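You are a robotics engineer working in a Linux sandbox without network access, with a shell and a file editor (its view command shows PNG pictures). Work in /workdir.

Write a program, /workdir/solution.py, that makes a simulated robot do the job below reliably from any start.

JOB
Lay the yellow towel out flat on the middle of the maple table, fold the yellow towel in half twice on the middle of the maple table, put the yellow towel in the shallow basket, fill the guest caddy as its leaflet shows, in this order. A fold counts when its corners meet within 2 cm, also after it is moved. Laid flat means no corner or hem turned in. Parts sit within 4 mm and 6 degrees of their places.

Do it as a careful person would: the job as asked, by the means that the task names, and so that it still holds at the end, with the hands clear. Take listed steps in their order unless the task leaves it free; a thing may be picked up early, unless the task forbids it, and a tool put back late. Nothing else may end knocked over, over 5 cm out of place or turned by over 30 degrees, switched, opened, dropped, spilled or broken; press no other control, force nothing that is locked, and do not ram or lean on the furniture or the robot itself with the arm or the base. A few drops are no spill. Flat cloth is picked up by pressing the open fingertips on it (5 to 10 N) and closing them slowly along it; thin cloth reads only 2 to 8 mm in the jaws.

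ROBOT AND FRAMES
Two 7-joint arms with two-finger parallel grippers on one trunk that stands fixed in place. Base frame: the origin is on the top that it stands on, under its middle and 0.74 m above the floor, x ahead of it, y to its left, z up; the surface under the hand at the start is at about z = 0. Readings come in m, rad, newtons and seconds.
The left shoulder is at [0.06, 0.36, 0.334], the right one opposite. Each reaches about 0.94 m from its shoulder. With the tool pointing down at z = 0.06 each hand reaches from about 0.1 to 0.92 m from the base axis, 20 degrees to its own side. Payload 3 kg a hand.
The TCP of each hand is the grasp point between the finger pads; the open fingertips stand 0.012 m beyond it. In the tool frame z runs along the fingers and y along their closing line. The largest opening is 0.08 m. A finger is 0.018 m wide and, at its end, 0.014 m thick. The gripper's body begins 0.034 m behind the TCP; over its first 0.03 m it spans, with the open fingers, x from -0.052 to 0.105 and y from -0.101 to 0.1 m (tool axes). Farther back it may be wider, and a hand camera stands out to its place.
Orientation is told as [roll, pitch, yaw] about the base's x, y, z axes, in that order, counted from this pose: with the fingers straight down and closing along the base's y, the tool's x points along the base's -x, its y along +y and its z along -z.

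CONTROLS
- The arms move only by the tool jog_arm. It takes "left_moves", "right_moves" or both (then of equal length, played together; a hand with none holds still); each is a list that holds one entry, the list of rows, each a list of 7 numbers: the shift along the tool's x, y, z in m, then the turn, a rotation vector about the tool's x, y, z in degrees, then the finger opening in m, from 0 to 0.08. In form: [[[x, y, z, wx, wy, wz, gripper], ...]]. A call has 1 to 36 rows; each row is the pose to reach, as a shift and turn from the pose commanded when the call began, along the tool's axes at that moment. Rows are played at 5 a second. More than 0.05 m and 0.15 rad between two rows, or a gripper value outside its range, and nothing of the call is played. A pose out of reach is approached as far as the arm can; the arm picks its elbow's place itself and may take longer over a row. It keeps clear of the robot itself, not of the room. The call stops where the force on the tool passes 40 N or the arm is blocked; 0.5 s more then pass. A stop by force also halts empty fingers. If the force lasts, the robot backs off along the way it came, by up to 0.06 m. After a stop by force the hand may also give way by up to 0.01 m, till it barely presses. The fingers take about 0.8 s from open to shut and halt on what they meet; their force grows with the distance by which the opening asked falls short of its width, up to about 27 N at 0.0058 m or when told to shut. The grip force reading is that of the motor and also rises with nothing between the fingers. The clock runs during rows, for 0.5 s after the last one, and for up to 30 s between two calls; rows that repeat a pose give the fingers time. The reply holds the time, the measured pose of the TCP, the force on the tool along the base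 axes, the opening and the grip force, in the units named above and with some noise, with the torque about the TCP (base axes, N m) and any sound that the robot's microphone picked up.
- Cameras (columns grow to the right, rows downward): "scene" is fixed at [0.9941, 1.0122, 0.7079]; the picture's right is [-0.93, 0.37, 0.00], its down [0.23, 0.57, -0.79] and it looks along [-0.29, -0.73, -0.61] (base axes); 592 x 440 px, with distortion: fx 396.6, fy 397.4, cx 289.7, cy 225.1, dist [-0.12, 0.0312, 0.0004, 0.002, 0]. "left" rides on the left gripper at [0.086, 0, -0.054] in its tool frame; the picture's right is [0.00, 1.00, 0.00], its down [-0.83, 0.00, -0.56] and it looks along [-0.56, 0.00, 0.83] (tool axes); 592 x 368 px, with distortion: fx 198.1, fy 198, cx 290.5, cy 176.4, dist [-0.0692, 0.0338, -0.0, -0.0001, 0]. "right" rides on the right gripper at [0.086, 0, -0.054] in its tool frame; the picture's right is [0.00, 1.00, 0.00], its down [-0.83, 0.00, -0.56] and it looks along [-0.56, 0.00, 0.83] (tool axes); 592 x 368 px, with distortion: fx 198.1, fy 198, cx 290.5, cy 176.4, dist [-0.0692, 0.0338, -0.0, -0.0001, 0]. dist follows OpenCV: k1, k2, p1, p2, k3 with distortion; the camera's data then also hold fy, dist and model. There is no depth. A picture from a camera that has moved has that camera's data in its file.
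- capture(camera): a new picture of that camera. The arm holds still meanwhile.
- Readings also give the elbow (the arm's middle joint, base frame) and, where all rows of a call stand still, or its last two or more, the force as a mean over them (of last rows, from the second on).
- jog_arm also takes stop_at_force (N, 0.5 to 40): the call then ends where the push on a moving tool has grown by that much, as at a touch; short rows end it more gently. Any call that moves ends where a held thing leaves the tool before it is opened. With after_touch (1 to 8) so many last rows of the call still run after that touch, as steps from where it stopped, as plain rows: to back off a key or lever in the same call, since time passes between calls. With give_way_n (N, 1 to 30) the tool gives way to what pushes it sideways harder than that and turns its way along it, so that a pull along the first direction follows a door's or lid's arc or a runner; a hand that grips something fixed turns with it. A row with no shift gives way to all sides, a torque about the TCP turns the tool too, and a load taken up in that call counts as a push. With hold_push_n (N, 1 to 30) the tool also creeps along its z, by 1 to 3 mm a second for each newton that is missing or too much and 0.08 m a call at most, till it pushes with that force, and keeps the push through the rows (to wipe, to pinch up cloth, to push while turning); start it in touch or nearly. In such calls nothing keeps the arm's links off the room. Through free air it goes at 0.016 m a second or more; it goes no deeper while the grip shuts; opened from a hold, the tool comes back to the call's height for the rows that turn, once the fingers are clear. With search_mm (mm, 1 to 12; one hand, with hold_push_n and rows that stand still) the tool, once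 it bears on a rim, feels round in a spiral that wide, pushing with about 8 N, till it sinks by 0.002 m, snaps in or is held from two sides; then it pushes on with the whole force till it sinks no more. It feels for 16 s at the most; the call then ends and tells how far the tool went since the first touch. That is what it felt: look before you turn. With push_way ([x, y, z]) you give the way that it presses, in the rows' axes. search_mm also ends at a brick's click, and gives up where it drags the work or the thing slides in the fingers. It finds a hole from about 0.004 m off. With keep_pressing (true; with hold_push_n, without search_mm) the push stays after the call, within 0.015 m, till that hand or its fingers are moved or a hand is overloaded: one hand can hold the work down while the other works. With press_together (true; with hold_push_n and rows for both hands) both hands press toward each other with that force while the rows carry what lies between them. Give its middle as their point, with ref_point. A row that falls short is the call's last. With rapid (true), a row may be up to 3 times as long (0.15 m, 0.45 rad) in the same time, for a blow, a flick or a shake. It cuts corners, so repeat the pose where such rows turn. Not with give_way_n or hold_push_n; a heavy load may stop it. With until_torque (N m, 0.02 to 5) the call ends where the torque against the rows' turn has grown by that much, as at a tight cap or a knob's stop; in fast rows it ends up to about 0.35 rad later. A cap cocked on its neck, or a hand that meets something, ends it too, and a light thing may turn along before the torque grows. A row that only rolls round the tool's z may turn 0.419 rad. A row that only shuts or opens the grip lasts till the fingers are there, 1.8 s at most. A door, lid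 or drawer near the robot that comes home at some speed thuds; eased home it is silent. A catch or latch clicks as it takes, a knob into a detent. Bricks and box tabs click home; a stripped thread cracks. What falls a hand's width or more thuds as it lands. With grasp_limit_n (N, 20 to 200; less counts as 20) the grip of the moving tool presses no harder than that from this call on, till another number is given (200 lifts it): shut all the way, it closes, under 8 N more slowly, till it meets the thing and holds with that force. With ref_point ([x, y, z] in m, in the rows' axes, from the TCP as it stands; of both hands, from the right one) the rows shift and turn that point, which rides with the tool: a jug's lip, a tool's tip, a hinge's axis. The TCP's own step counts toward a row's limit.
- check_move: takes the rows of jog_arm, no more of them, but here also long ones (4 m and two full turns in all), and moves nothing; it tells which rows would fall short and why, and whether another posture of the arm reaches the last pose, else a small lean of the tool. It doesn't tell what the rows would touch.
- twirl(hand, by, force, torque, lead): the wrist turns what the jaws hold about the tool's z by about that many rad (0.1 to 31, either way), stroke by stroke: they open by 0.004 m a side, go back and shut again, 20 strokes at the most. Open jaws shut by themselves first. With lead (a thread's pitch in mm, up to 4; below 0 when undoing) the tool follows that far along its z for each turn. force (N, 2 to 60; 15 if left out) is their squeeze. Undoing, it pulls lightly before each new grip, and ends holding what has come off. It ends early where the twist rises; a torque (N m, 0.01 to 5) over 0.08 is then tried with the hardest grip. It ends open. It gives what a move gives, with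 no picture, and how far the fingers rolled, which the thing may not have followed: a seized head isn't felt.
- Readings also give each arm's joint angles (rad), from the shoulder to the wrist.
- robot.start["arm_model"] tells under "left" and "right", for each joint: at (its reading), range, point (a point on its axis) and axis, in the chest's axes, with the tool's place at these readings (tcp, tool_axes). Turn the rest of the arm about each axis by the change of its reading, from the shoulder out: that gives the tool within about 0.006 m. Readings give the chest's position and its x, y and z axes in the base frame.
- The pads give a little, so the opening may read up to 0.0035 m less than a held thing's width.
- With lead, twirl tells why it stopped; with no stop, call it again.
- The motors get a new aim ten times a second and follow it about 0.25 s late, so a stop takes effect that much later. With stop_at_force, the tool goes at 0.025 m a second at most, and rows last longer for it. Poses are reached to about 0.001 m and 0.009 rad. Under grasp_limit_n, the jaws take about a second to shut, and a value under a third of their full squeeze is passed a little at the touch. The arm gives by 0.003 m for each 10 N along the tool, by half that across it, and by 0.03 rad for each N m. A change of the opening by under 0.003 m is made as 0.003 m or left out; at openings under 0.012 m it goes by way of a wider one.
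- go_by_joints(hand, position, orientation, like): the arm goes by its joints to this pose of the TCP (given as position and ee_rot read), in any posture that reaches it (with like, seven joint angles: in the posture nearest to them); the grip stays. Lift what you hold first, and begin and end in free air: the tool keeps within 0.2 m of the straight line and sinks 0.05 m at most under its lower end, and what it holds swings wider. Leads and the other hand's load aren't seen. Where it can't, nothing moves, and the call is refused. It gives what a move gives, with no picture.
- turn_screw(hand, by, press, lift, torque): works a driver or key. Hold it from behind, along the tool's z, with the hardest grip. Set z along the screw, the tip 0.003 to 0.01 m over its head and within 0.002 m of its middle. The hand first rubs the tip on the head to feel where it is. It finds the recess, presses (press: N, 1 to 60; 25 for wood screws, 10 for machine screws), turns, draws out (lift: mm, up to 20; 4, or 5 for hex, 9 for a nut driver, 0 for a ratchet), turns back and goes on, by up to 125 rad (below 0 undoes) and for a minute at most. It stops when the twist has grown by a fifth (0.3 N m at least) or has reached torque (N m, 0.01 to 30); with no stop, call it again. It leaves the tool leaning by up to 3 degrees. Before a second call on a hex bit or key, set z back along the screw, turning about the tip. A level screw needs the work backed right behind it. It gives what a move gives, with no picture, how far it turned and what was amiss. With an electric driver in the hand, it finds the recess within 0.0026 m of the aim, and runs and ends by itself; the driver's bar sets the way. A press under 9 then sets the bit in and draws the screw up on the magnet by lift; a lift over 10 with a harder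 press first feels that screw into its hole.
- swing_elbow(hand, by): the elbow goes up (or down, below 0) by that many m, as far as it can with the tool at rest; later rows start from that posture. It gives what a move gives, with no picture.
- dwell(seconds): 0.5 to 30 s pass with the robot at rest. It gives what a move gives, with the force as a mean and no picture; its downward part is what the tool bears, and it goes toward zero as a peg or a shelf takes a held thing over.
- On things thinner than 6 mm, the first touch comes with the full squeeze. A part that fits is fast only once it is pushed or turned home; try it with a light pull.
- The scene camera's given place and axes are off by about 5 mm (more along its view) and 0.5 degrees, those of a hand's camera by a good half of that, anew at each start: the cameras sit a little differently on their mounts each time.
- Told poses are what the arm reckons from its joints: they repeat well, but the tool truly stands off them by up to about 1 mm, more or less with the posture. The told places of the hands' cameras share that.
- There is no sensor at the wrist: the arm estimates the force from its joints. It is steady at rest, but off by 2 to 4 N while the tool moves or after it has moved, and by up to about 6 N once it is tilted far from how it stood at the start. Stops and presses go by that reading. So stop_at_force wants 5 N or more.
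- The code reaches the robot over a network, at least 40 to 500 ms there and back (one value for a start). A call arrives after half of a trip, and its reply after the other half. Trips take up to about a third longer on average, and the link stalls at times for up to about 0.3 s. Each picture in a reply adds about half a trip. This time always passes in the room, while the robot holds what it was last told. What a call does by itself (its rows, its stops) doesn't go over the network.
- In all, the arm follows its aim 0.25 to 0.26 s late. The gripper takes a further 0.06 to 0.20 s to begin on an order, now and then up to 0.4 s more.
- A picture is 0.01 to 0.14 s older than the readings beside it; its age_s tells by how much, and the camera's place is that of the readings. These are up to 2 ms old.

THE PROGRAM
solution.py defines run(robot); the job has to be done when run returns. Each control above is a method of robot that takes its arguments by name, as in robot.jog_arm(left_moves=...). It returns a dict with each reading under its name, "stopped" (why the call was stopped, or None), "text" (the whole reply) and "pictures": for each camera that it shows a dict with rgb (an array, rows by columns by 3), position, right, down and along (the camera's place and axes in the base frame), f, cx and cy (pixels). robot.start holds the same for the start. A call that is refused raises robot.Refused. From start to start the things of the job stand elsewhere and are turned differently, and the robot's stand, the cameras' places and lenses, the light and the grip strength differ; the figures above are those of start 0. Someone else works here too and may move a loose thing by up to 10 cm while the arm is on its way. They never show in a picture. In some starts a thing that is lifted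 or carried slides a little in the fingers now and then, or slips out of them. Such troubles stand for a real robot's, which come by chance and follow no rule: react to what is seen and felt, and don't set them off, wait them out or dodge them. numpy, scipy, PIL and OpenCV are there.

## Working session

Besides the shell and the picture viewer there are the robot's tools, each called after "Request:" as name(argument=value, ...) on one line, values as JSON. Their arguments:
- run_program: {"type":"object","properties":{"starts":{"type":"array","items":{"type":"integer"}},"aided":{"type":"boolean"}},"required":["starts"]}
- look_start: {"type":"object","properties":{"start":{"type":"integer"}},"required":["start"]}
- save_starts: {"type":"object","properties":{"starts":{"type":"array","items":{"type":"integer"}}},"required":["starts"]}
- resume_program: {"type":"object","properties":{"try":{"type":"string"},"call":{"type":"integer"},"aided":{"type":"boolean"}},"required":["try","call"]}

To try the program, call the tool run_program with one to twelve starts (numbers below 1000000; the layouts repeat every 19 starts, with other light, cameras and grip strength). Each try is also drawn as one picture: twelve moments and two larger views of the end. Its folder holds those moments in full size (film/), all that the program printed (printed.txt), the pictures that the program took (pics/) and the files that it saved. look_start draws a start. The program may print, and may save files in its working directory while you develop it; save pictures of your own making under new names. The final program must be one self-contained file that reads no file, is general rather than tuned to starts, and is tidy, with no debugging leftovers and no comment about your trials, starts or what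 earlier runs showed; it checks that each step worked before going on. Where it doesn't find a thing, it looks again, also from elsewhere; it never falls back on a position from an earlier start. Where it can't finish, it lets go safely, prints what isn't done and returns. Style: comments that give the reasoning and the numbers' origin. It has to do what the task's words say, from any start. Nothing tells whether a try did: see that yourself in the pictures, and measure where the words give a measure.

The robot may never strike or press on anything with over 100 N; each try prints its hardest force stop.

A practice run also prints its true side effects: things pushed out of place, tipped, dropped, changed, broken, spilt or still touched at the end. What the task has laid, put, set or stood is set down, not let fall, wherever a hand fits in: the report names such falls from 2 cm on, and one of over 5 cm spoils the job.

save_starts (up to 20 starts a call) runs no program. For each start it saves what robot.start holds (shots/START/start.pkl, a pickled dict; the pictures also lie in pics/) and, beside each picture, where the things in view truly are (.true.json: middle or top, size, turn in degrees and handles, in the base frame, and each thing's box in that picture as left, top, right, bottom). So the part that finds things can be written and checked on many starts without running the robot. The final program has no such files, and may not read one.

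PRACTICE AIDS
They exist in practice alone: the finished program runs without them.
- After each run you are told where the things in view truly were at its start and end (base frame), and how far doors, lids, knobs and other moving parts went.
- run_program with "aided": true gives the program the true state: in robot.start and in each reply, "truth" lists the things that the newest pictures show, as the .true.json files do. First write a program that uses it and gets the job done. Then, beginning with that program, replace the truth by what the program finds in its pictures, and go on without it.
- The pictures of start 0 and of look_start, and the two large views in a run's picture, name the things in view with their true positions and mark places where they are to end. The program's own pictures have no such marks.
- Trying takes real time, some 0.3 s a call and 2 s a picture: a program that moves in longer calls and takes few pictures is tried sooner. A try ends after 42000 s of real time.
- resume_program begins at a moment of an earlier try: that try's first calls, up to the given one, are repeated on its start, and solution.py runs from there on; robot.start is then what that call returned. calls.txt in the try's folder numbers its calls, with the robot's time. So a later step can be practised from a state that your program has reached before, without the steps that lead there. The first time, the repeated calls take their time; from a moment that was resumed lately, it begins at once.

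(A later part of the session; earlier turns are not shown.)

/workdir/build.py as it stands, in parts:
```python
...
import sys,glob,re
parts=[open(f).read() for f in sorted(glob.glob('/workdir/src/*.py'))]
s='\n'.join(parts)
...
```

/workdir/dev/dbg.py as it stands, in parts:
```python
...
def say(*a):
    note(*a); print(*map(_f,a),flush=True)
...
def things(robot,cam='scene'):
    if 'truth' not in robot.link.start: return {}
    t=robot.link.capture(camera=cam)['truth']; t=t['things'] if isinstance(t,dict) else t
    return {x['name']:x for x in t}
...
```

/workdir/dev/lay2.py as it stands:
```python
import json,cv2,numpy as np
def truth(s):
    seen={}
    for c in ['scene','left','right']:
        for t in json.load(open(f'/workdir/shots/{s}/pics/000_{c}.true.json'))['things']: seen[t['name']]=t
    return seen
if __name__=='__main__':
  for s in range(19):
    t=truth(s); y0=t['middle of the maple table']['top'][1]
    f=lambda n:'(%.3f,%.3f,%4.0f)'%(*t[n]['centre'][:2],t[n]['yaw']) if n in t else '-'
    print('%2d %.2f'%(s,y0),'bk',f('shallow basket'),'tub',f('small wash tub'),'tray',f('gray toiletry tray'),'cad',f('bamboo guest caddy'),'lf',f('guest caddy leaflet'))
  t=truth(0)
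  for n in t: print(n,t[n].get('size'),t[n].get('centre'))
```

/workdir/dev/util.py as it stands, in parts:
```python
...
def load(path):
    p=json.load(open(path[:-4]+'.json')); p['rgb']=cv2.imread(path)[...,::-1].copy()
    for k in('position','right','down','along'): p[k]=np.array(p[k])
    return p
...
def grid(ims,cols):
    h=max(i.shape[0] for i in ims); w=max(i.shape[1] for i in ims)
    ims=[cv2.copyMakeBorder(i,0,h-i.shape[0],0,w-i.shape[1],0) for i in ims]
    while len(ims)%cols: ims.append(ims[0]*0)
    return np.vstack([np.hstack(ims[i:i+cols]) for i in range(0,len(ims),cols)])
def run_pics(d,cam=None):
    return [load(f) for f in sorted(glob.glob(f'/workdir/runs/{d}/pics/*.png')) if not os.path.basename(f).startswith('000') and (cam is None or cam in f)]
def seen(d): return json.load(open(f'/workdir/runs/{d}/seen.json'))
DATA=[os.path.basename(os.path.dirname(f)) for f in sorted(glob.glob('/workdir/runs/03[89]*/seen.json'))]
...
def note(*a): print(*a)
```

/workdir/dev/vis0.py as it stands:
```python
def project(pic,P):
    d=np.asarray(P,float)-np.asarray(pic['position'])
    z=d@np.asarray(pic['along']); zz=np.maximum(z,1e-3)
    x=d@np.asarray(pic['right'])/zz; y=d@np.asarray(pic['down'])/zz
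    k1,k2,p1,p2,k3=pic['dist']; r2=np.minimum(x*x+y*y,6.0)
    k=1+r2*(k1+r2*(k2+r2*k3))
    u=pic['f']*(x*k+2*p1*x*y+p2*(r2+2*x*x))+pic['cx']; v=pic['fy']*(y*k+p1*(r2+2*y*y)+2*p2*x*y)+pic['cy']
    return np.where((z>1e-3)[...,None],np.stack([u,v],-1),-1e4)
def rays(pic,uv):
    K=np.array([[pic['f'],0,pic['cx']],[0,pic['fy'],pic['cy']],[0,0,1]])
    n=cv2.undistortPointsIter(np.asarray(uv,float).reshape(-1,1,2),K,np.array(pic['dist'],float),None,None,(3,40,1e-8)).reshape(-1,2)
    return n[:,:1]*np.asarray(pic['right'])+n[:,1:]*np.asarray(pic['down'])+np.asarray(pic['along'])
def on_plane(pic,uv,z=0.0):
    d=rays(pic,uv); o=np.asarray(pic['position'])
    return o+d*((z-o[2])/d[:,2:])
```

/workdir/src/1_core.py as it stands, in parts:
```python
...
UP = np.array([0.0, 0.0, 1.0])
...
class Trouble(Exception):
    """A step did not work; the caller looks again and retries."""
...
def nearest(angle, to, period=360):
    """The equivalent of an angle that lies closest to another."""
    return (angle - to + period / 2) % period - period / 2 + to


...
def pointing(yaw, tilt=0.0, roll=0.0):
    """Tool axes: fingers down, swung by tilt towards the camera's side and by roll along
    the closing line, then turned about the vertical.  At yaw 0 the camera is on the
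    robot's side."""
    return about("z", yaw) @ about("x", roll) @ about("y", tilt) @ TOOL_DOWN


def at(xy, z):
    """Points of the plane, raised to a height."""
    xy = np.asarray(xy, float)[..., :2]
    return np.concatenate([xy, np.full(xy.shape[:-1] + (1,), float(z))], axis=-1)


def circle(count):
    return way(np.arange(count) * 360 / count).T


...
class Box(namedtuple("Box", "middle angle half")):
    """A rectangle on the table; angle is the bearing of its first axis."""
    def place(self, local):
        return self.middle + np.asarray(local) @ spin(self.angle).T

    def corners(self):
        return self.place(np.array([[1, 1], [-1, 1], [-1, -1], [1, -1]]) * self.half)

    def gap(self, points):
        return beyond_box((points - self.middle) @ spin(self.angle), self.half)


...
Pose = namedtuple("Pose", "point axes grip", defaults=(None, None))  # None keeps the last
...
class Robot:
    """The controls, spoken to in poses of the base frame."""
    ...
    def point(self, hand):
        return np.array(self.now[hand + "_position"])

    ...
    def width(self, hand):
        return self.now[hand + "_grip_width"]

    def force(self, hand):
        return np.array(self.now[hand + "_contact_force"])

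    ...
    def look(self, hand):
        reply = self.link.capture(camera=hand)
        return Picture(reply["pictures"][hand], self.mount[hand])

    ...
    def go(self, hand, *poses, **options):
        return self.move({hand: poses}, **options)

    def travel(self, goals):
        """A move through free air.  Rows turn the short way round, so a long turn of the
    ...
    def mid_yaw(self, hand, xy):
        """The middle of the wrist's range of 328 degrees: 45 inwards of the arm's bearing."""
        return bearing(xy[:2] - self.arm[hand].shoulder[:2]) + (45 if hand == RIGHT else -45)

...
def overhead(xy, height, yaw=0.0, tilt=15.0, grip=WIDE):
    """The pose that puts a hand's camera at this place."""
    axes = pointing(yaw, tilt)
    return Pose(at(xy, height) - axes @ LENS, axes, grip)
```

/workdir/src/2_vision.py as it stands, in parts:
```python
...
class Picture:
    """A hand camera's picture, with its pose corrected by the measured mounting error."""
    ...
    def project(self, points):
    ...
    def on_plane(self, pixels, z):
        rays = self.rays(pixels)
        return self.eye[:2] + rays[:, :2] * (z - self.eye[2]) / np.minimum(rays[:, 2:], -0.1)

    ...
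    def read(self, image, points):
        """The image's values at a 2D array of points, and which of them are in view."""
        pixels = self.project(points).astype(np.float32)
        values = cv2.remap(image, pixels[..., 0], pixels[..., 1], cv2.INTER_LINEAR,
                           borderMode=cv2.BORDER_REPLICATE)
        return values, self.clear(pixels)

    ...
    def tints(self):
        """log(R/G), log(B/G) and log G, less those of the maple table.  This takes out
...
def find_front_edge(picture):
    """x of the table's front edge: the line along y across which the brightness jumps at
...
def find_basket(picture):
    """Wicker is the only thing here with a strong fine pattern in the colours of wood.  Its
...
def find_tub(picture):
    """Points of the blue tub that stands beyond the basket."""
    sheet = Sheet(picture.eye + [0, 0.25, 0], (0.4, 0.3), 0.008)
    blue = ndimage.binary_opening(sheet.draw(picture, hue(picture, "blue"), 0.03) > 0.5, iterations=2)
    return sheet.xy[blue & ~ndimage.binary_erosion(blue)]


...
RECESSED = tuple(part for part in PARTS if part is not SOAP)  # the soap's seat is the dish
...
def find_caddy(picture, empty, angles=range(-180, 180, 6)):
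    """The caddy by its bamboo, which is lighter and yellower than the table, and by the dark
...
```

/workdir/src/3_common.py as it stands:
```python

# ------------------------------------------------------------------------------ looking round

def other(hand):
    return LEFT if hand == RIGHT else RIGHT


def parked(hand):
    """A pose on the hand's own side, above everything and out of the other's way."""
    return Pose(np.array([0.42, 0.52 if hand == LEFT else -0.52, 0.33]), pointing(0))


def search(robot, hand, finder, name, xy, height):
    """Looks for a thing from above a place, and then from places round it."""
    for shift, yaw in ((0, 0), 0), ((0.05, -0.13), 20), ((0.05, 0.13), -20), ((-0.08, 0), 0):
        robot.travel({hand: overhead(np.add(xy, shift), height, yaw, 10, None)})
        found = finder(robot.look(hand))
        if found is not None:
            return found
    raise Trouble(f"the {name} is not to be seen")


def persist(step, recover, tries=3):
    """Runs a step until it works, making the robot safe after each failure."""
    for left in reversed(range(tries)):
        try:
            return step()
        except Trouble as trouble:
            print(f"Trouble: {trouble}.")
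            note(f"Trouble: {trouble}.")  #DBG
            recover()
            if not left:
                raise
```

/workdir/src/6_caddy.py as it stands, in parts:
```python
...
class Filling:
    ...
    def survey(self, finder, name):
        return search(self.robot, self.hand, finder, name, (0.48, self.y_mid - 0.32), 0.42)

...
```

View /workdir/v/a.png

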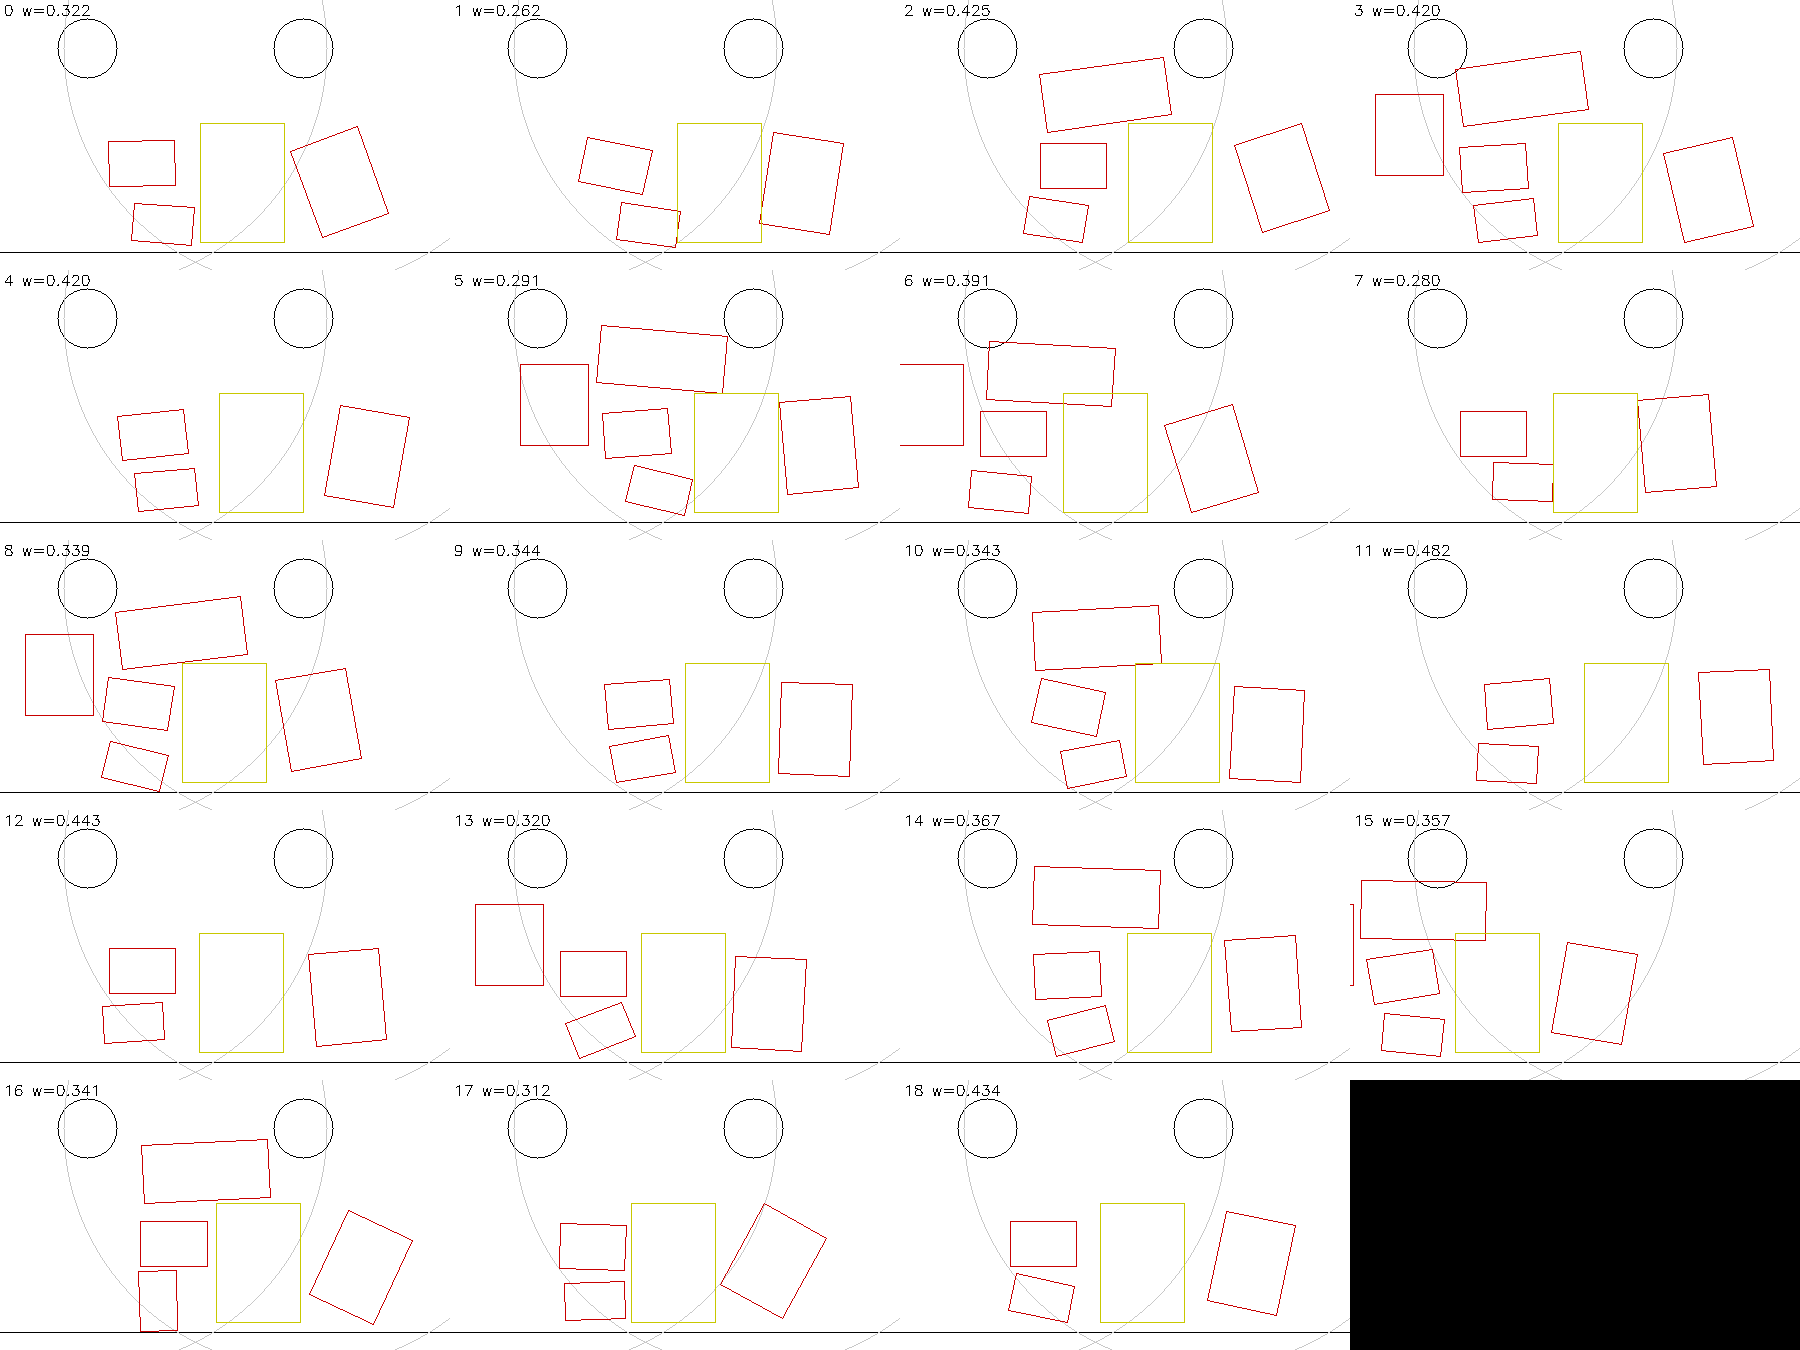

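```bash
cd /workdir; python3 - <<'E'
import json,glob,sys
sys.path.insert(0,'dev')
from lay2 import truth
import os
print(os.listdir('runs/038_start190'), os.listdir('runs/038_start190/pics')[:20])
names=set()
for s in list(range(19))+list(range(119,139)):
    t=truth(s); names|=set(t)
print(names)
d=json.load(open('runs/038_start190/seen.json')); print(type(d), list(d)[:10] if isinstance(d,dict) else len(d))
E
for s in 11 12 18 2 3 4; do echo "== $s"; cut -c1-200 runs/009_start$s/printed.txt | grep -v closed; done
```

```text
['film', 'calls.txt', 'solution.py', 'seen.json', 'printed.txt', 'pics', 'film.png'] ['001_scene.png', '014_right.json', '004_right.png', '012_right.png', '004_right.json', '000_scene.png', '010_right.json', '007_right.json', '000_left.json', '000_left.png', '003_left.json', '022_right.png', '006_left.json', '019_right.png', '000_scene.json', '006_left.png', '000_right.png', '014_right.png', '007_right.png', '019_right.json']
{'mini shampoo', 'red t-shirt', 'round guest soap', 'small wash tub', 'middle of the maple table', 'towel basket', 'mini lotion', 'gray toiletry tray', 'round guest dish', 'bamboo guest caddy', 'guest caddy leaflet', 'shallow basket', 'guest cup', 'yellow towel', 'votive candle', 'mini body wash'}
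<class 'dict'> ['yellow towel', 'middle of the maple table', 'towel basket', 'bamboo guest caddy', 'mini shampoo', 'mini lotion', 'mini body wash', 'votive candle', 'round guest dish', 'guest cup']
== 11
pinch (0.018, 0.055, 7) t=17/154 [[521,218,3],[436,344,17],[531,362,42],[593,185,3]] 0.29 w 0.0074 0.0799
hang L=0.446 t=21/206 [[538,45,136],[507,51,424],[540,81,587],[606,105,178]] 0.09 w 0.0067 0.0799
trail tip [0.5896 0.2046] [0.128  0.9918] t=27/278 [[590,204,9],[512,450,87],[571,482,246],[633,284,3]] 0.29 w 0.0067 0.0799
pinch (0.028, 0.045, 9) t=42/399 [[590,202,16],[509,478,9],[574,374,57],[632,284,3]] 0.3 w 0.0037 0.0799
hang L=0.468 t=46/445 [[513,80,567],[550,67,184],[584,97,96],[503,44,336]] 0.1 w 0.0033 0.0799
trail tip [0.5561 0.2234] [-0.1965  0.9805] t=51/500 [[545,480,249],[527,425,3],[560,225,12],[483,462,28]] 0.27 w 0.0033 0.0799
pinch (0.028, 0.045, 9) t=60/583 [[545,480,249],[527,425,3],[560,228,18],[483,462,29]] 0.24 w 0.0033 0.0041
stopped stopped in row 5 (left hand): the force on the tool changed by as much as was asked; the commanded pose now lies on the row's line, as far along as the tool got
taut 0.46080184461436346 2.6s [-0.1 -3.8  1.1] [ 1.3  2.4 -1. ] 0.0033 0.0037
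W t=69/680 [[451,517,300],[448,160,122],[447,56,302],[430,301,154]] 0.19 w 0.0033 0.0037
W seen t=77/763 [[672,503,51],[511,158,3],[670,4,28],[510,310,5]] 0.49 w 0.0033 0.0666
D [0.511 0.158 0.003] [0.5139 0.1561]
stopped stopped in row 11 (right hand): the held thing left the tool; the commanded pose is now the measured one
pinch (0.028, 0.045, 9) t=85/827 [[672,503,52],[510,158,3],[656,5,23],[508,308,5]] 0.48 w 0.0033 0.0041
taut 0.3897006415185893 2.2s [-0.5  0.2  0.5] [ 2.1 -1.9  0.5] 0.003 0.0
taut t=93/896 [[432,441,330],[409,363,3],[625,292,19],[399,515,93]] 0.25 w 0.003 0.0
lay t=98/944 [[674,434,27],[397,373,6],[618,308,23],[502,428,84]] 0.32 w 0.003 0.0
flat? t=102/970 [[672,441,39],[396,371,3],[618,308,23],[494,416,71]] 0.33 w 0.0744 0.074
== 12
pinch (0.018, 0.055, 7) t=17/138 [[521,118,3],[446,243,8],[523,273,43],[593,85,3]] 0.29 w 0.0084 0.08
hang L=0.455 t=21/183 [[582,-74,126],[463,16,395],[543,-5,586],[606,-9,178]] 0.11 w 0.0082 0.08
trail tip [0.6226 0.1114] [-0.1371  0.9906] t=27/244 [[626,108,3],[502,415,60],[575,398,256],[635,213,3]] 0.25 w 0.0082 0.08
pinch (0.028, 0.045, 9) t=40/349 [[626,105,6],[542,415,70],[545,263,25],[634,212,3]] 0.25 w 0.005 0.08
hang L=0.407 t=45/395 [[519,-27,557],[558,91,243],[576,90,132],[495,70,342]] 0.11 w 0.0049 0.08
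trail tip [0.5632 0.1333] [-0.1792  0.9838] t=50/444 [[549,372,177],[599,291,3],[537,142,3],[496,348,3]] 0.32 w 0.0049 0.08
pinch (0.028, 0.045, 9) t=57/506 [[550,372,178],[596,289,3],[533,151,3],[493,345,3]] 0.3 w 0.0049 0.0041
stopped stopped in row 4 (right hand): the force on the tool changed by as much as was asked; the commanded pose now lies on the row's line, as far along as the tool got
taut 0.42280201040203197 1.8s [-0.2 -4.  -0.5] [ 0.3  5.  -0.2] 0.0048 0.0031
W t=66/593 [[441,410,298],[471,55,183],[484,16,275],[449,190,137]] 0.18 w 0.0048 0.0031
W seen t=75/682 [[660,396,49],[584,64,3],[713,-82,4],[592,193,3]] 0.43 w 0.0048 0.08
D [0.584 0.064 0.003] [0.58   0.0665]
pinch (0.028, 0.045, 9) t=91/824 [[660,396,49],[579,68,3],[702,-83,3],[595,188,3]] 0.41 w 0.0048 0.0038
stopped stopped in row 12 (right hand): the held thing left the tool; the commanded pose is now the measured one
taut 0.3898015007667364 4.9s [ 0.3  0.  -0.9] [-1.2  0.9 -2.1] 0.0047 0.0
taut t=100/919 [[433,329,328],[452,291,15],[576,206,3],[381,386,107]] 0.2 w 0.0047 0.0
lay t=105/971 [[674,322,25],[467,294,18],[604,226,3],[511,283,25]] 0.24 w 0.0047 0.0
flat? t=111/1031 [[720,351,67],[467,294,16],[605,226,3],[510,282,19]] 0.25 w 0.08 0.08
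== 18
pinch (0.018, 0.055, 7) t=12/84 [[521,118,3],[449,252,15],[517,254,30],[593,85,3]] 0.28 w 0.0083 0.0799
hang L=0.442 t=17/138 [[610,-38,135],[469,-71,447],[542,-1,585],[616,10,180]] 0.09 w 0.0079 0.0799
trail tip [0.608 0.103] [-0.3747  0.9272] t=23/204 [[614,99,3],[486,355,109],[574,401,240],[598,209,3]] 0.33 w 0.0079 0.0799
pinch (0.028, 0.045, 9) t=39/324 [[621,103,13],[501,318,7],[592,225,33],[592,209,3]] 0.31 w 0.0052 0.0799
hang L=0.438 t=44/379 [[525,-29,563],[555,-42,194],[552,49,112],[504,75,364]] 0.1 w 0.005 0.0799
trail tip [0.5851 0.141 ] [0.7388 0.6739] t=49/427 [[557,370,214],[577,193,27],[589,138,5],[515,432,23]] 0.31 w 0.005 0.0799
pinch (0.028, 0.045, 9) t=56/494 [[557,370,214],[581,185,36],[598,148,20],[515,432,23]] 0.3 w 0.005 0.0079
stopped stopped in row 5 (left hand): the force on the tool changed by as much as was asked; the commanded pose now lies on the row's line, as far along as the tool got
taut 0.46280019446841203 2.8s [ 1.3 -4.3  0.3] [0.5 5.1 0.5] 0.005 0.0076
W t=65/593 [[438,429,295],[440,43,179],[453,-80,303],[471,259,101]] 0.18 w 0.005 0.0076
W seen t=75/701 [[657,417,47],[547,43,3],[676,-74,11],[555,263,3]] 0.54 w 0.005 0.0799
D [0.547 0.043 0.003] [0.5421 0.0455]
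pinch (0.028, 0.045, 9) t=86/797 [[658,417,47],[544,42,3],[676,-74,11],[555,263,3]] 0.53 w 0.005 0.0041
stopped stopped in row 8 (right hand): the held thing left the tool; the commanded pose is now the measured one
taut 0.39000217948108956 7.3s [ 1.2 -1.1  0.2] [-0.7  1.   0.4] 0.0049 0.0
taut t=99/897 [[435,329,323],[391,258,3],[630,211,3],[471,434,120]] 0.28 w 0.0049 0.0
lay t=104/937 [[676,322,20],[415,253,5],[646,231,4],[504,376,47]] 0.3 w 0.005 0.0
flat? t=108/978 [[760,349,15],[415,252,4],[646,231,4],[502,376,46]] 0.32 w 0.0799 0.0799
== 2
pinch (0.018, 0.055, 7) t=9/62 [[521,218,3],[446,344,9],[507,335,39],[593,185,3]] 0.29 w 0.0083 0.08
hang L=0.423 t=13/100 [[604,19,139],[472,89,420],[531,50,580],[600,116,185]] 0.13 w 0.008 0.08
trail tip [0.612  0.1813] [-0.1803  0.9836] t=18/152 [[611,182,3],[504,503,55],[559,449,220],[598,307,3]] 0.33 w 0.008 0.08
pinch (0.028, 0.045, 9) t=33/272 [[613,179,13],[516,511,11],[542,348,23],[598,307,3]] 0.35 w 0.0045 0.08
hang L=0.465 t=37/324 [[515,80,563],[572,121,178],[593,115,94],[480,135,324]] 0.11 w 0.0037 0.08
trail tip [0.5846 0.243 ] [-0.1869  0.9824] t=42/371 [[545,479,242],[628,316,11],[584,243,8],[531,511,3]] 0.34 w 0.0037 0.08
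pinch (0.028, 0.045, 9) t=50/429 [[545,479,242],[636,322,10],[604,248,6],[531,511,3]] 0.33 w 0.0037 0.0
pinch (0.035, 0.055, 10) t=57/488 [[545,480,242],[635,321,10],[597,247,12],[531,511,3]] 0.31 w 0.0037 0.0045
taut 0.4670032655132082 2.2s [ 0.1 -3.1 -0.3] [-0.1  3.7  1.3] 0.0037 0.0045
W t=65/571 [[453,523,299],[484,148,261],[445,67,283],[463,336,103]] 0.19 w 0.0037 0.0045
W seen t=77/677 [[673,509,49],[710,178,3],[696,23,7],[488,346,10]] 0.42 w 0.0037 0.0665
D [0.71  0.178 0.003] [0.7117 0.1774]
pinch (0.028, 0.045, 9) t=83/739 [[673,509,49],[718,200,3],[706,40,10],[487,348,10]] 0.43 w 0.0037 0.0
pinch (0.035, 0.055, 10) t=92/816 [[673,509,49],[719,228,3],[724,71,21],[486,350,10]] 0.43 w 0.0037 0.0
== 3
pinch (0.018, 0.055, 7) t=15/120 [[513,120,4],[447,236,3],[509,242,41],[590,75,3]] 0.29 w 0.008 0.08
hang L=0.363 t=20/168 [[529,-15,467],[495,7,201],[567,123,241],[510,15,436]] 0.14 w 0.0076 0.08
trail tip [0.5357 0.1327] [0.3216 0.9469] t=26/234 [[561,357,59],[538,133,3],[583,283,3],[534,356,38]] 0.27 w 0.0076 0.08
pinch (0.028, 0.045, 9) t=44/384 [[565,348,27],[534,138,20],[583,282,3],[532,346,23]] 0.25 w 0.008 0.08
hang L=0.431 t=48/420 [[503,-41,195],[513,-15,569],[543,29,335],[602,63,107]] 0.15 w 0.006 0.08
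trail tip [0.6014 0.1381] [-0.2401  0.9707] t=53/462 [[539,173,7],[544,388,216],[577,360,8],[604,138,3]] 0.38 w 0.006 0.08
pinch (0.028, 0.045, 9) t=65/568 [[552,174,8],[545,388,216],[578,359,8],[605,135,3]] 0.35 w 0.006 0.0056
stopped stopped in row 4 (right hand): the held thing left the tool; the commanded pose is now the measured one
taut 0.46940002130379155 11.8s [ 1.  -1.2 -0.4] [ 1.3 -0.7 -0.3] 0.006 0.0
W t=79/697 [[372,292,3],[456,423,301],[475,367,72],[632,195,9]] 0.28 w 0.006 0.0
W seen t=88/781 [[378,307,3],[676,406,49],[464,397,10],[633,195,7]] 0.37 w 0.006 0.08
D [0.378 0.307 0.003] [0.4013 0.2881]
blocked
== 4
pinch (0.018, 0.055, 7) t=9/71 [[509,172,9],[447,286,3],[509,292,41],[585,121,3]] 0.29 w 0.0084 0.08
hang L=0.364 t=12/107 [[523,69,510],[480,88,196],[505,135,186],[526,53,442]] 0.11 w 0.0083 0.08
trail tip [0.4814 0.188 ] [0.5781 0.816 ] t=17/161 [[558,458,94],[480,189,3],[528,201,6],[572,403,42]] 0.31 w 0.0083 0.08
pinch (0.028, 0.045, 9) t=33/307 [[557,421,40],[480,187,11],[523,209,2],[575,399,8]] 0.26 w 0.0083 0.08
hang L=0.456 t=37/337 [[526,-46,192],[512,33,562],[497,-18,332],[506,108,86]] 0.14 w 0.0066 0.08
trail tip [0.512  0.1677] [-0.3107  0.9505] t=41/378 [[623,262,3],[540,434,232],[525,375,21],[510,169,3]] 0.33 w 0.0066 0.08
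pinch (0.028, 0.045, 9) t=52/468 [[615,247,3],[540,434,232],[528,369,21],[512,165,3]] 0.32 w 0.0066 0.0046
stopped stopped in row 3 (right hand): the held thing left the tool; the commanded pose is now the measured one
taut 0.4709002123592641 2.1s [-0.1 -0.9 -0.1] [ 0.4  1.1 -0.4] 0.004 0.0
W t=61/532 [[517,264,15],[456,478,290],[469,383,59],[500,207,3]] 0.22 w 0.004 0.0
W seen t=70/628 [[517,266,14],[677,460,38],[473,399,21],[500,207,3]] 0.28 w 0.004 0.0796
D [0.517 0.266 0.014] [0.5555 0.2867]
```

```bash
cd /workdir; cat > dev/t8.py <<'E'
import sys,glob
exec(open('dev/util.py').read())
exec(open('src/1_core.py').read()); exec(open('src/2_vision.py').read())
for d in DATA:
    ps=[p for p in run_pics(d,'left')]
    P=Picture(ps[0],np.zeros(6)); t=P.tints(); y=-(t[...,0]+t[...,1])
    S=seen(d); c=np.array(S['yellow towel']['centre'])
    px=P.project(at(c[:2]+circle(30)*.035,.03)).astype(int)
    v=t[px[:,1],px[:,0]]
    w=t[:226][(np.abs(t[:226,:,:2])<.15).all(-1)]
    print(d,P.eye.round(2),np.percentile(v[:,0],[5,50,95]).round(2),np.percentile(v[:,1],[5,50,95]).round(2),np.percentile(-(w[:,0]+w[:,1]),[1,99]).round(2))
E
python3 dev/t8.py
```

```text
038_start190 [0.48 0.4  0.45] [-0.08 -0.05  0.05] [-0.84 -0.58 -0.33] [-0.08  0.13]
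038_start191 [0.48 0.5  0.45] [-0.08 -0.04  0.06] [-0.87 -0.6  -0.32] [-0.06  0.13]
038_start192 [0.48 0.5  0.45] [-0.09 -0.06  0.07] [-0.95 -0.6  -0.34] [-0.08  0.13]
038_start193 [0.48 0.4  0.45] [-0.06 -0.03  0.06] [-0.78 -0.58 -0.2 ] [-0.08  0.12]
038_start194 [0.48 0.45 0.45] [-0.04 -0.01  0.27] [-0.85 -0.58 -0.32] [-0.08  0.12]
038_start196 [0.48 0.3  0.45] [-0.04 -0.01  0.08] [-0.99 -0.65 -0.35] [-0.08  0.13]
038_start197 [0.48 0.4  0.45] [-0.11 -0.08  0.08] [-0.71 -0.57 -0.25] [-0.07  0.14]
038_start198 [0.48 0.4  0.45] [-0.13 -0.09  0.03] [-0.88 -0.61 -0.27] [-0.08  0.14]
038_start199 [0.48 0.55 0.45] [-0.08 -0.05  0.06] [-1.03 -0.6  -0.33] [-0.09  0.13]
039_start203 [0.48 0.4  0.45] [-0.08 -0.03  0.1 ] [-0.96 -0.6  -0.41] [-0.07  0.13]
039_start205 [0.48 0.1  0.45] [-0.09 -0.07  0.04] [-0.97 -0.62 -0.32] [-0.08  0.14]
039_start206 [0.48 0.5  0.45] [-0.12 -0.09  0.07] [-0.84 -0.57 -0.29] [-0.08  0.14]
039_start207 [0.48 0.4  0.45] [-0.06 -0.04  0.06] [-0.8  -0.66 -0.34] [-0.08  0.13]
039_start214 [0.48 0.55 0.45] [-0.1  -0.04  0.09] [-0.98 -0.65 -0.39] [-0.07  0.13]
```

```bash
cd /workdir; cat >> src/2_vision.py <<'E'


# ------------------------------------------------------------------------------ cloth

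TOWEL_HALF = np.array([0.208, 0.136])
LAYER = 0.0065  # what each layer of the towel adds to the height
STEP = 0.002  # between the points of an outline


def yellowness(picture):
    """About 0 on wood, 0.65 on the towel and 0.35 in its deepest shadows."""
    tints = picture.tints()
    return -(tints[..., 0] + tints[..., 1]) * (tints[..., 0] > -0.45)


def towel_mask(picture):
    yellow = yellowness(picture)
    patches, count = ndimage.label(yellow > 0.31)
    sizes = np.bincount(patches[yellow > 0.48], minlength=count + 1)
    return ndimage.binary_fill_holes(patches == sizes.argmax()) if sizes.max() > 150 else None


def find_outline(picture, z=0.005):
    """The towel's outline on a level plane, as points in counter-clockwise order."""
    mask = towel_mask(picture)
    if mask is None:
        return None
    fine = cv2.resize(cv2.GaussianBlur(np.float32(mask), (0, 0), 0.7), None, fx=3, fy=3) > 0.5
    contour = max(cv2.findContours(np.uint8(fine), cv2.RETR_EXTERNAL, cv2.CHAIN_APPROX_NONE)[0], key=len)
    points = ndimage.gaussian_filter1d(picture.on_plane((contour[:, 0] - 1) / 3, z), 2, axis=0, mode="wrap")
    points = np.vstack([points, points[0]])[::1 if cv2.contourArea(np.float32(points), True) > 0 else -1]
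    run = np.r_[0, np.cumsum(np.linalg.norm(np.diff(points, axis=0), axis=1))]
    return np.column_stack([np.interp(np.arange(0, run[-1], STEP), run, c) for c in points.T])
E
cat > src/4_room.py <<'E'

# ------------------------------------------------------------------------------ making room

# A wall that the fingers straddle to slide a thing: its middle and the hand's yaw in the
# thing's frame, the TCP's height and the wall's thickness.
Handle = namedtuple("Handle", "xy yaw z thickness")
BASKET_HANDLES = [Handle(np.array([x, y]), 0, 0.038, 0.013)
                  for x in (0, -0.05, 0.05) for y in (-0.1115, 0.1115)]
CADDY_HANDLE = Handle(np.array([-0.0045, -0.027]), 90, 0.02, 0.029)  # between dish and cup
STRADDLE = 0.046


def between(start, goal, bulge=(0, 0, 0)):
    """A smooth way from one pose of a thing to another; halfway it is off by bulge."""
    t = np.linspace(0, 1, 17)[:, None]
    ends = [np.r_[box.middle, box.angle] for box in (start, goal)]
    states = ends[0] + t * (ends[1] - ends[0]) + 4 * t * (1 - t) * np.array(bulge)
    return [Box(state[:2], state[2], start.half) for state in states]


def slide(robot, path, handle):
    """The left hand slides a thing along the table.  It is never lifted, so it cannot fall."""
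    half = path[len(path) // 2]
    yaw = nearest(half.angle + handle.yaw, robot.mid_yaw(LEFT, half.place(handle.xy)), 180) - half.angle
    poses = [Pose(at(box.place(handle.xy), handle.z), pointing(box.angle + yaw)) for box in path]
    robot.travel({LEFT: Pose(at(poses[0].point, 0.16), poses[0].axes, STRADDLE)})
    robot.go(LEFT, Pose(poses[0].point + UP * 0.03), step=0.03)
    try:
        if robot.go(LEFT, poses[0], step=0.005, stop_at_force=10):
            raise Trouble("a finger landed on the wall that it should straddle")
        robot.go(LEFT, Pose(None, None, 0.0), rest=3)
        note('slide grip', robot.width(LEFT), robot.force(LEFT))  #DBG
        if abs(robot.width(LEFT) - handle.thickness) > 0.007:
            raise Trouble("the fingers missed the wall")
        robot.go(LEFT, *poses[1:], step=0.025)
        note('slid', robot.width(LEFT), robot.force(LEFT))  #DBG
    finally:
        robot.go(LEFT, Pose(None, None, STRADDLE), rest=2)
        robot.go(LEFT, Pose(at(robot.point(LEFT), 0.16)))


class Room:
    """Where things stand.  The gap between basket and caddy is narrower than the towel is
    long, so the basket is slid back for a while, and the caddy aside if need be."""

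    def __init__(self, robot):
        self.robot = robot
        robot.travel({RIGHT: parked(RIGHT)})
        heap = search(robot, LEFT, find_outline, "towel", (0.48, 0.2), 0.45)
        self.y_mid = (heap[:, 1].min() + heap[:, 1].max()) / 2 - 0.01  # it was dropped in the middle
        self.basket = self.basket_home = self.see_basket((0.51, self.y_mid + 0.26))
        self.edge = find_front_edge(robot.look(LEFT)) + 0.004  # the bevel makes it read short
        robot.travel({LEFT: overhead((0.43, self.y_mid + 0.42), 0.42, 0, 24)})
        base = robot.arm[LEFT].shoulder[:2] + 0.095 * circle(24)
        self.fixed = np.vstack([find_tub(robot.look(LEFT)), base])
        self.tray = search(robot, RIGHT, find_tray, "tray", (0.48, self.y_mid - 0.32), 0.42)
        self.caddy = self.caddy_home = self.see_caddy()
        note('room', self.y_mid, self.edge, self.basket[:2], self.tray[:2], self.caddy[:2], self.fixed[:-24].min(0), self.fixed[:-24].max(0))  #DBG

    def see_basket(self, xy):
        return search(self.robot, LEFT, find_basket, "basket", (max(xy[0] - 0.03, 0.36), xy[1]), 0.45, 22 if xy[0] < 0.4 else 15)

    def see_caddy(self):
        return search(self.robot, RIGHT, lambda picture: find_caddy(picture, RECESSED), "caddy",
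                      (0.5, self.y_mid - 0.32), 0.42)

    def parking_places(self):
        """Poses of the basket across the back of the table, turned either way, the one
        farthest back first."""
        boxes = [Box(np.array([x, self.y_mid + dy]), 90.0, self.basket.half)
                 for x in np.arange(0.22, 0.4, 0.01) for dy in np.arange(0.34, 0.19, -0.02)]
        box = next((box for box in boxes if box.gap(self.fixed).min() > 0.012), None)
        if box is None:
            raise Trouble("there is no place for the basket to wait")
        return [box._replace(angle=nearest(90, self.basket.angle + turn, 180)) for turn in (-90, 90)]

    def plan(self, goals, cloth):
        """The way and the handle that keep basket and fingers clearest of fixed things and,
        counting less, of the cloth.  Close to its base the arm would fold up."""
        shoulder, options = self.robot.arm[LEFT].shoulder[:2], []
        bulges = product(np.arange(-0.09, 0.1, 0.03), np.arange(-0.06, 0.07, 0.03), range(-40, 41, 20))
        for goal, bulge in product(goals, bulges):
            path = between(self.basket, goal, bulge)
            hard, soft = (np.minimum([box.gap(points).min() for box in path], 0.015) for points in (self.fixed, cloth))
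            merit = 3 * hard.min() + hard.mean() + soft.mean() - np.abs(bulge) @ [0.01, 0.01, 2e-5]
            options.append((merit, path))
        choices = []
        for (merit, path), handle in product(sorted(options, key=lambda o: -o[0])[:120], BASKET_HANDLES):
            spots = np.array([box.place(handle.xy) for box in path])
            outer = [box.place(handle.xy * [1, 1.25]) for box in (path[0], path[-1])]
            finger = min(np.linalg.norm(np.vstack([self.fixed, cloth]) - spot, axis=1).min() for spot in outer)
            folded = max(0.34 - np.linalg.norm(spots - shoulder, axis=1).min(), 0)
            choices.append((merit + min(finger, 0.03) - folded - 0.05 * abs(handle.xy[0]), path, handle))
        return max(choices, key=lambda c: c[0])[1:]

    def shift_basket(self, goals, cloth):
        """Slides the basket to one of these poses and looks whether it is there."""
        def step():
            seen = self.see_basket(self.basket.middle)
            self.basket = seen._replace(angle=nearest(seen.angle, self.basket.angle, 180))
            path, handle = self.plan(goals, cloth)
            note('plan', path[0][:2], path[8][:2], path[-1][:2], handle.xy)  #DBG
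            slide(self.robot, path, handle)
            seen = self.see_basket(path[-1].middle)
            self.basket = seen._replace(angle=nearest(seen.angle, path[-1].angle, 180))
            note('basket now', self.basket[:2], self.robot.now['time'])  #DBG
            if np.linalg.norm(self.basket.corners() - path[-1].corners(), axis=1).max() > 0.03:
                raise Trouble("the basket did not arrive")
        persist(step, lambda: None)
E
python3 - <<'E'
s=open('/workdir/src/3_common.py').read()
s=s.replace('def search(robot, hand, finder, name, xy, height):','def search(robot, hand, finder, name, xy, height, tilt=15):').replace('height, yaw, 10, None)','height, yaw, tilt, None)')
open('/workdir/src/3_common.py','w').write(s)
s=open('/workdir/src/6_caddy.py').read()
s=s.replace('self.y_mid - 0.32), 0.42)','self.y_mid - 0.32), 0.42, 10)')
open('/workdir/src/6_caddy.py','w').write(s)
E
cat > dev/t9.py <<'E'
import sys,glob,time,pickle
exec(open('dev/util.py').read())
for f in sorted(glob.glob('src/*.py')): exec(open(f).read())
class L:
    start=pickle.load(open('shots/0/start.pkl','rb'))
robot=Robot(L)
tiles=[]
for d in DATA:
    P=Picture(run_pics(d,'left')[0],np.zeros(6))
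    r=Room.__new__(Room); r.robot=robot
    heap=find_outline(P,.01); r.y_mid=(heap[:,1].min()+heap[:,1].max())/2-.01
    r.basket=find_basket(P); tub=find_tub(P)
    r.fixed=np.vstack([tub,robot.arm[LEFT].shoulder[:2]+.095*circle(24)])
    t=time.time(); path,h=r.plan(r.parking_places(),heap[::5])
    print(d,'%.3f %.2f'%(r.y_mid,seen(d)['middle of the maple table']['top'][1]),path[-1][:2],h.xy,'hard %.3f soft %.3f'%(min(b.gap(r.fixed).min() for b in path),min(b.gap(heap).min() for b in path)),'%.1fs'%(time.time()-t))
    im=np.full((330,330,3),255,np.uint8); Q=lambda p:np.int32(np.c_[(p[:,1]-r.y_mid+.15)*380,(p[:,0]+.05)*380])
    for b in path[::2]: cv2.polylines(im,[Q(b.corners())],True,(150,150,150))
    for b in (path[0],path[-1]): cv2.polylines(im,[Q(b.corners())],True,(0,0,0))
    cv2.polylines(im,[Q(np.array([b.place(h.xy) for b in path]))],False,(0,0,255),2)
    for q in Q(r.fixed): cv2.circle(im,tuple(map(int,q)),1,(255,0,0))
    cv2.polylines(im,[Q(heap)],True,(0,180,180)); cv2.putText(im,str(int(d[9:])%19),(3,15),0,.5,0)
    tiles.append(im)
cv2.imwrite('v/a.png',grid(tiles,5))
E
python3 dev/t9.py | grep -v merit
```

```text
038_start190 0.177 0.18 (array([0.29      , 0.49746562]), np.float64(90.0)) [ 0.     -0.1115] hard 0.017 soft 0.044 0.4s
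038_start191 0.275 0.28 (array([0.26      , 0.57547239]), np.float64(-90.0)) [0.     0.1115] hard 0.015 soft -0.011 0.4s
038_start192 0.274 0.28 (array([0.22      , 0.61388619]), np.float64(-90.0)) [0.     0.1115] hard 0.017 soft 0.046 0.4s
038_start193 0.182 0.18 (array([0.29      , 0.52212562]), np.float64(90.0)) [ 0.     -0.1115] hard 0.019 soft 0.055 0.4s
038_start194 0.223 0.23 (array([0.28      , 0.56257308]), np.float64(90.0)) [ 0.     -0.1115] hard 0.020 soft 0.086 0.4s
038_start196 0.075 0.08 (array([0.29     , 0.3945226]), np.float64(90.0)) [ 0.     -0.1115] hard 0.015 soft 0.041 0.4s
038_start197 0.179 0.18 (array([0.29      , 0.45869562]), np.float64(90.0)) [-0.05   -0.1115] hard 0.015 soft 0.018 0.5s
038_start198 0.178 0.18 (array([0.29      , 0.45829453]), np.float64(-90.0)) [0.     0.1115] hard 0.014 soft -0.038 0.5s
038_start199 0.326 0.33 (array([0.24      , 0.60561998]), np.float64(-90.0)) [0.     0.1115] hard 0.016 soft -0.040 0.4s
039_start203 0.171 0.18 (array([0.29     , 0.4514011]), np.float64(-90.0)) [0.     0.1115] hard 0.012 soft 0.005 0.6s
039_start205 -0.125 -0.12 (array([0.22      , 0.09526015]), np.float64(90.0)) [ 0.     -0.1115] hard 0.026 soft 0.037 0.4s
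039_start206 0.278 0.28 (array([0.22      , 0.61766684]), np.float64(90.0)) [ 0.     -0.1115] hard 0.022 soft 0.014 0.4s
039_start207 0.176 0.18 (array([0.29      , 0.49574607]), np.float64(90.0)) [ 0.     -0.1115] hard 0.015 soft -0.006 0.4s
039_start214 0.324 0.33 (array([0.24      , 0.60403188]), np.float64(90.0)) [-0.05   -0.1115] hard 0.017 soft 0.009 0.4s
```

View /workdir/v/a.png

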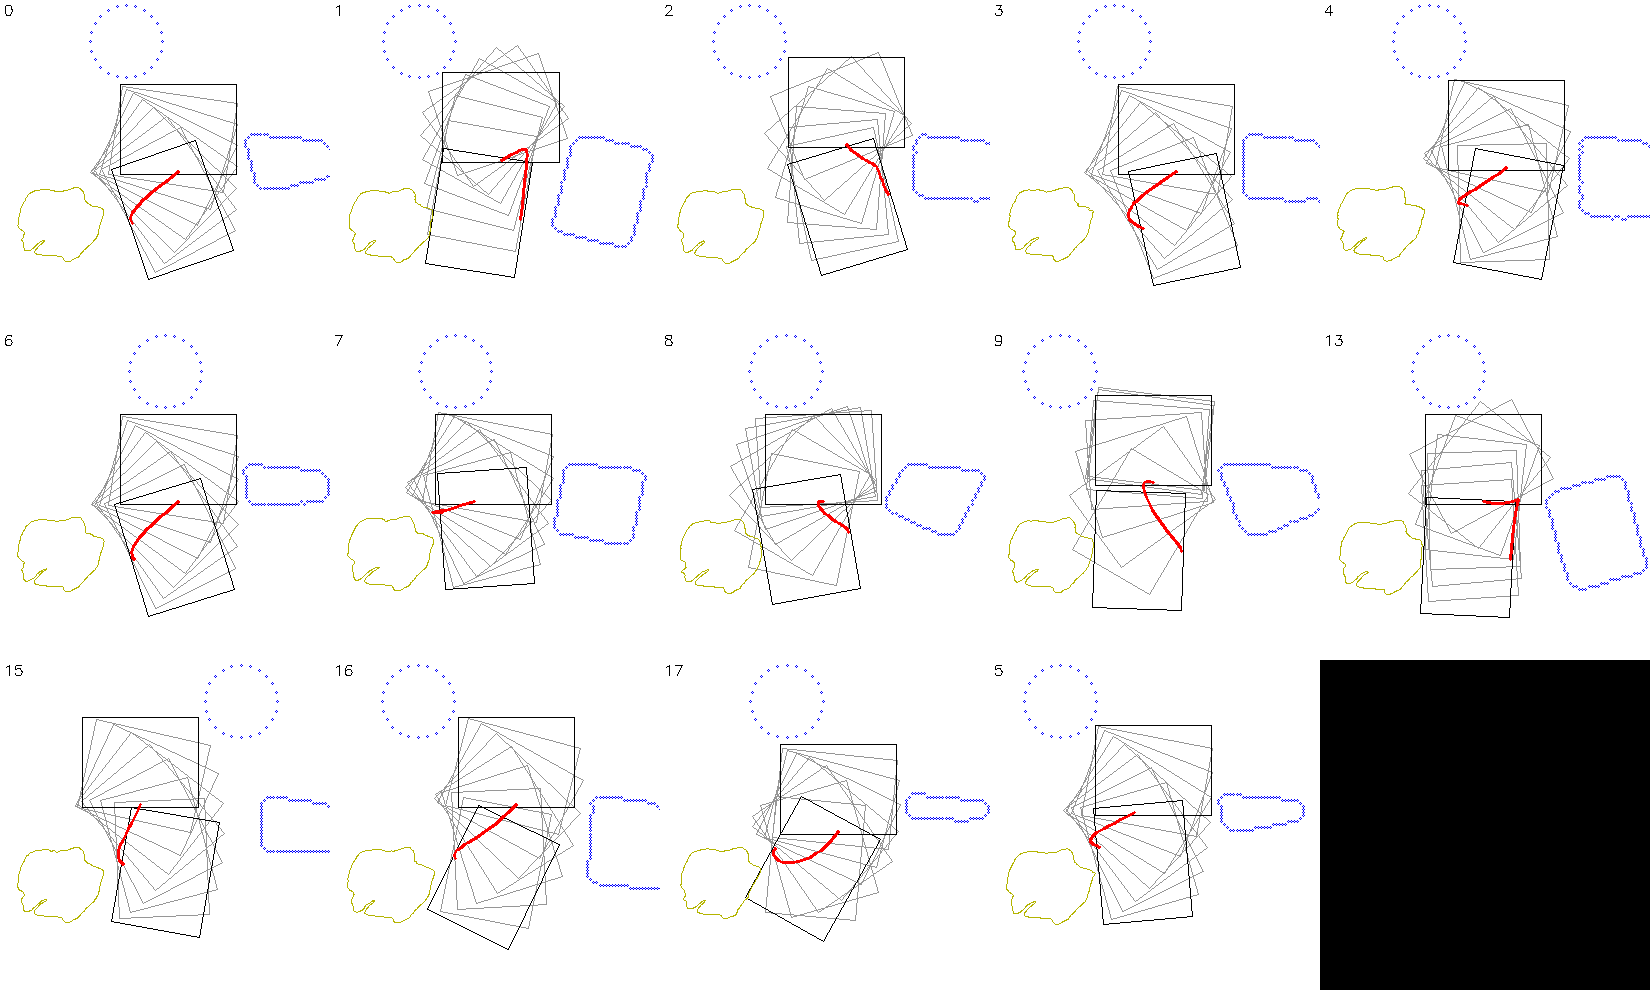

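```bash
cd /workdir; sed -i 's/0.095 \* circle(24)/0.09 * circle(24)/; s/np.arange(0.22, 0.4, 0.01) for dy/np.arange(0.221, 0.4, 0.005) for dy/' src/4_room.py
cat > dev/m_room.py <<'E'
def run(link):
    robot=Robot(link)
    try:
        room=Room(robot)
        heap=find_outline(robot.look(LEFT)) 
        heap=search(robot,LEFT,find_outline,'towel',(0.5,room.y_mid),0.4)
        room.shift_basket(room.parking_places(),heap[::5])
        t=things(robot,LEFT)['shallow basket']; note('true',t['centre'],t['yaw'])
        heap=search(robot,LEFT,find_outline,'towel',(0.5,room.y_mid),0.4)
        room.shift_basket([room.basket_home],heap[::5])
        t=things(robot,LEFT)['shallow basket']; note('true',t['centre'],t['yaw'])
    except Trouble as e: say('TROUBLE',e)
    say('t',robot.now['time'],_time.time()-_T0)
E
python3 build.py dev/m_room.py
```

```text
1024 lines
```

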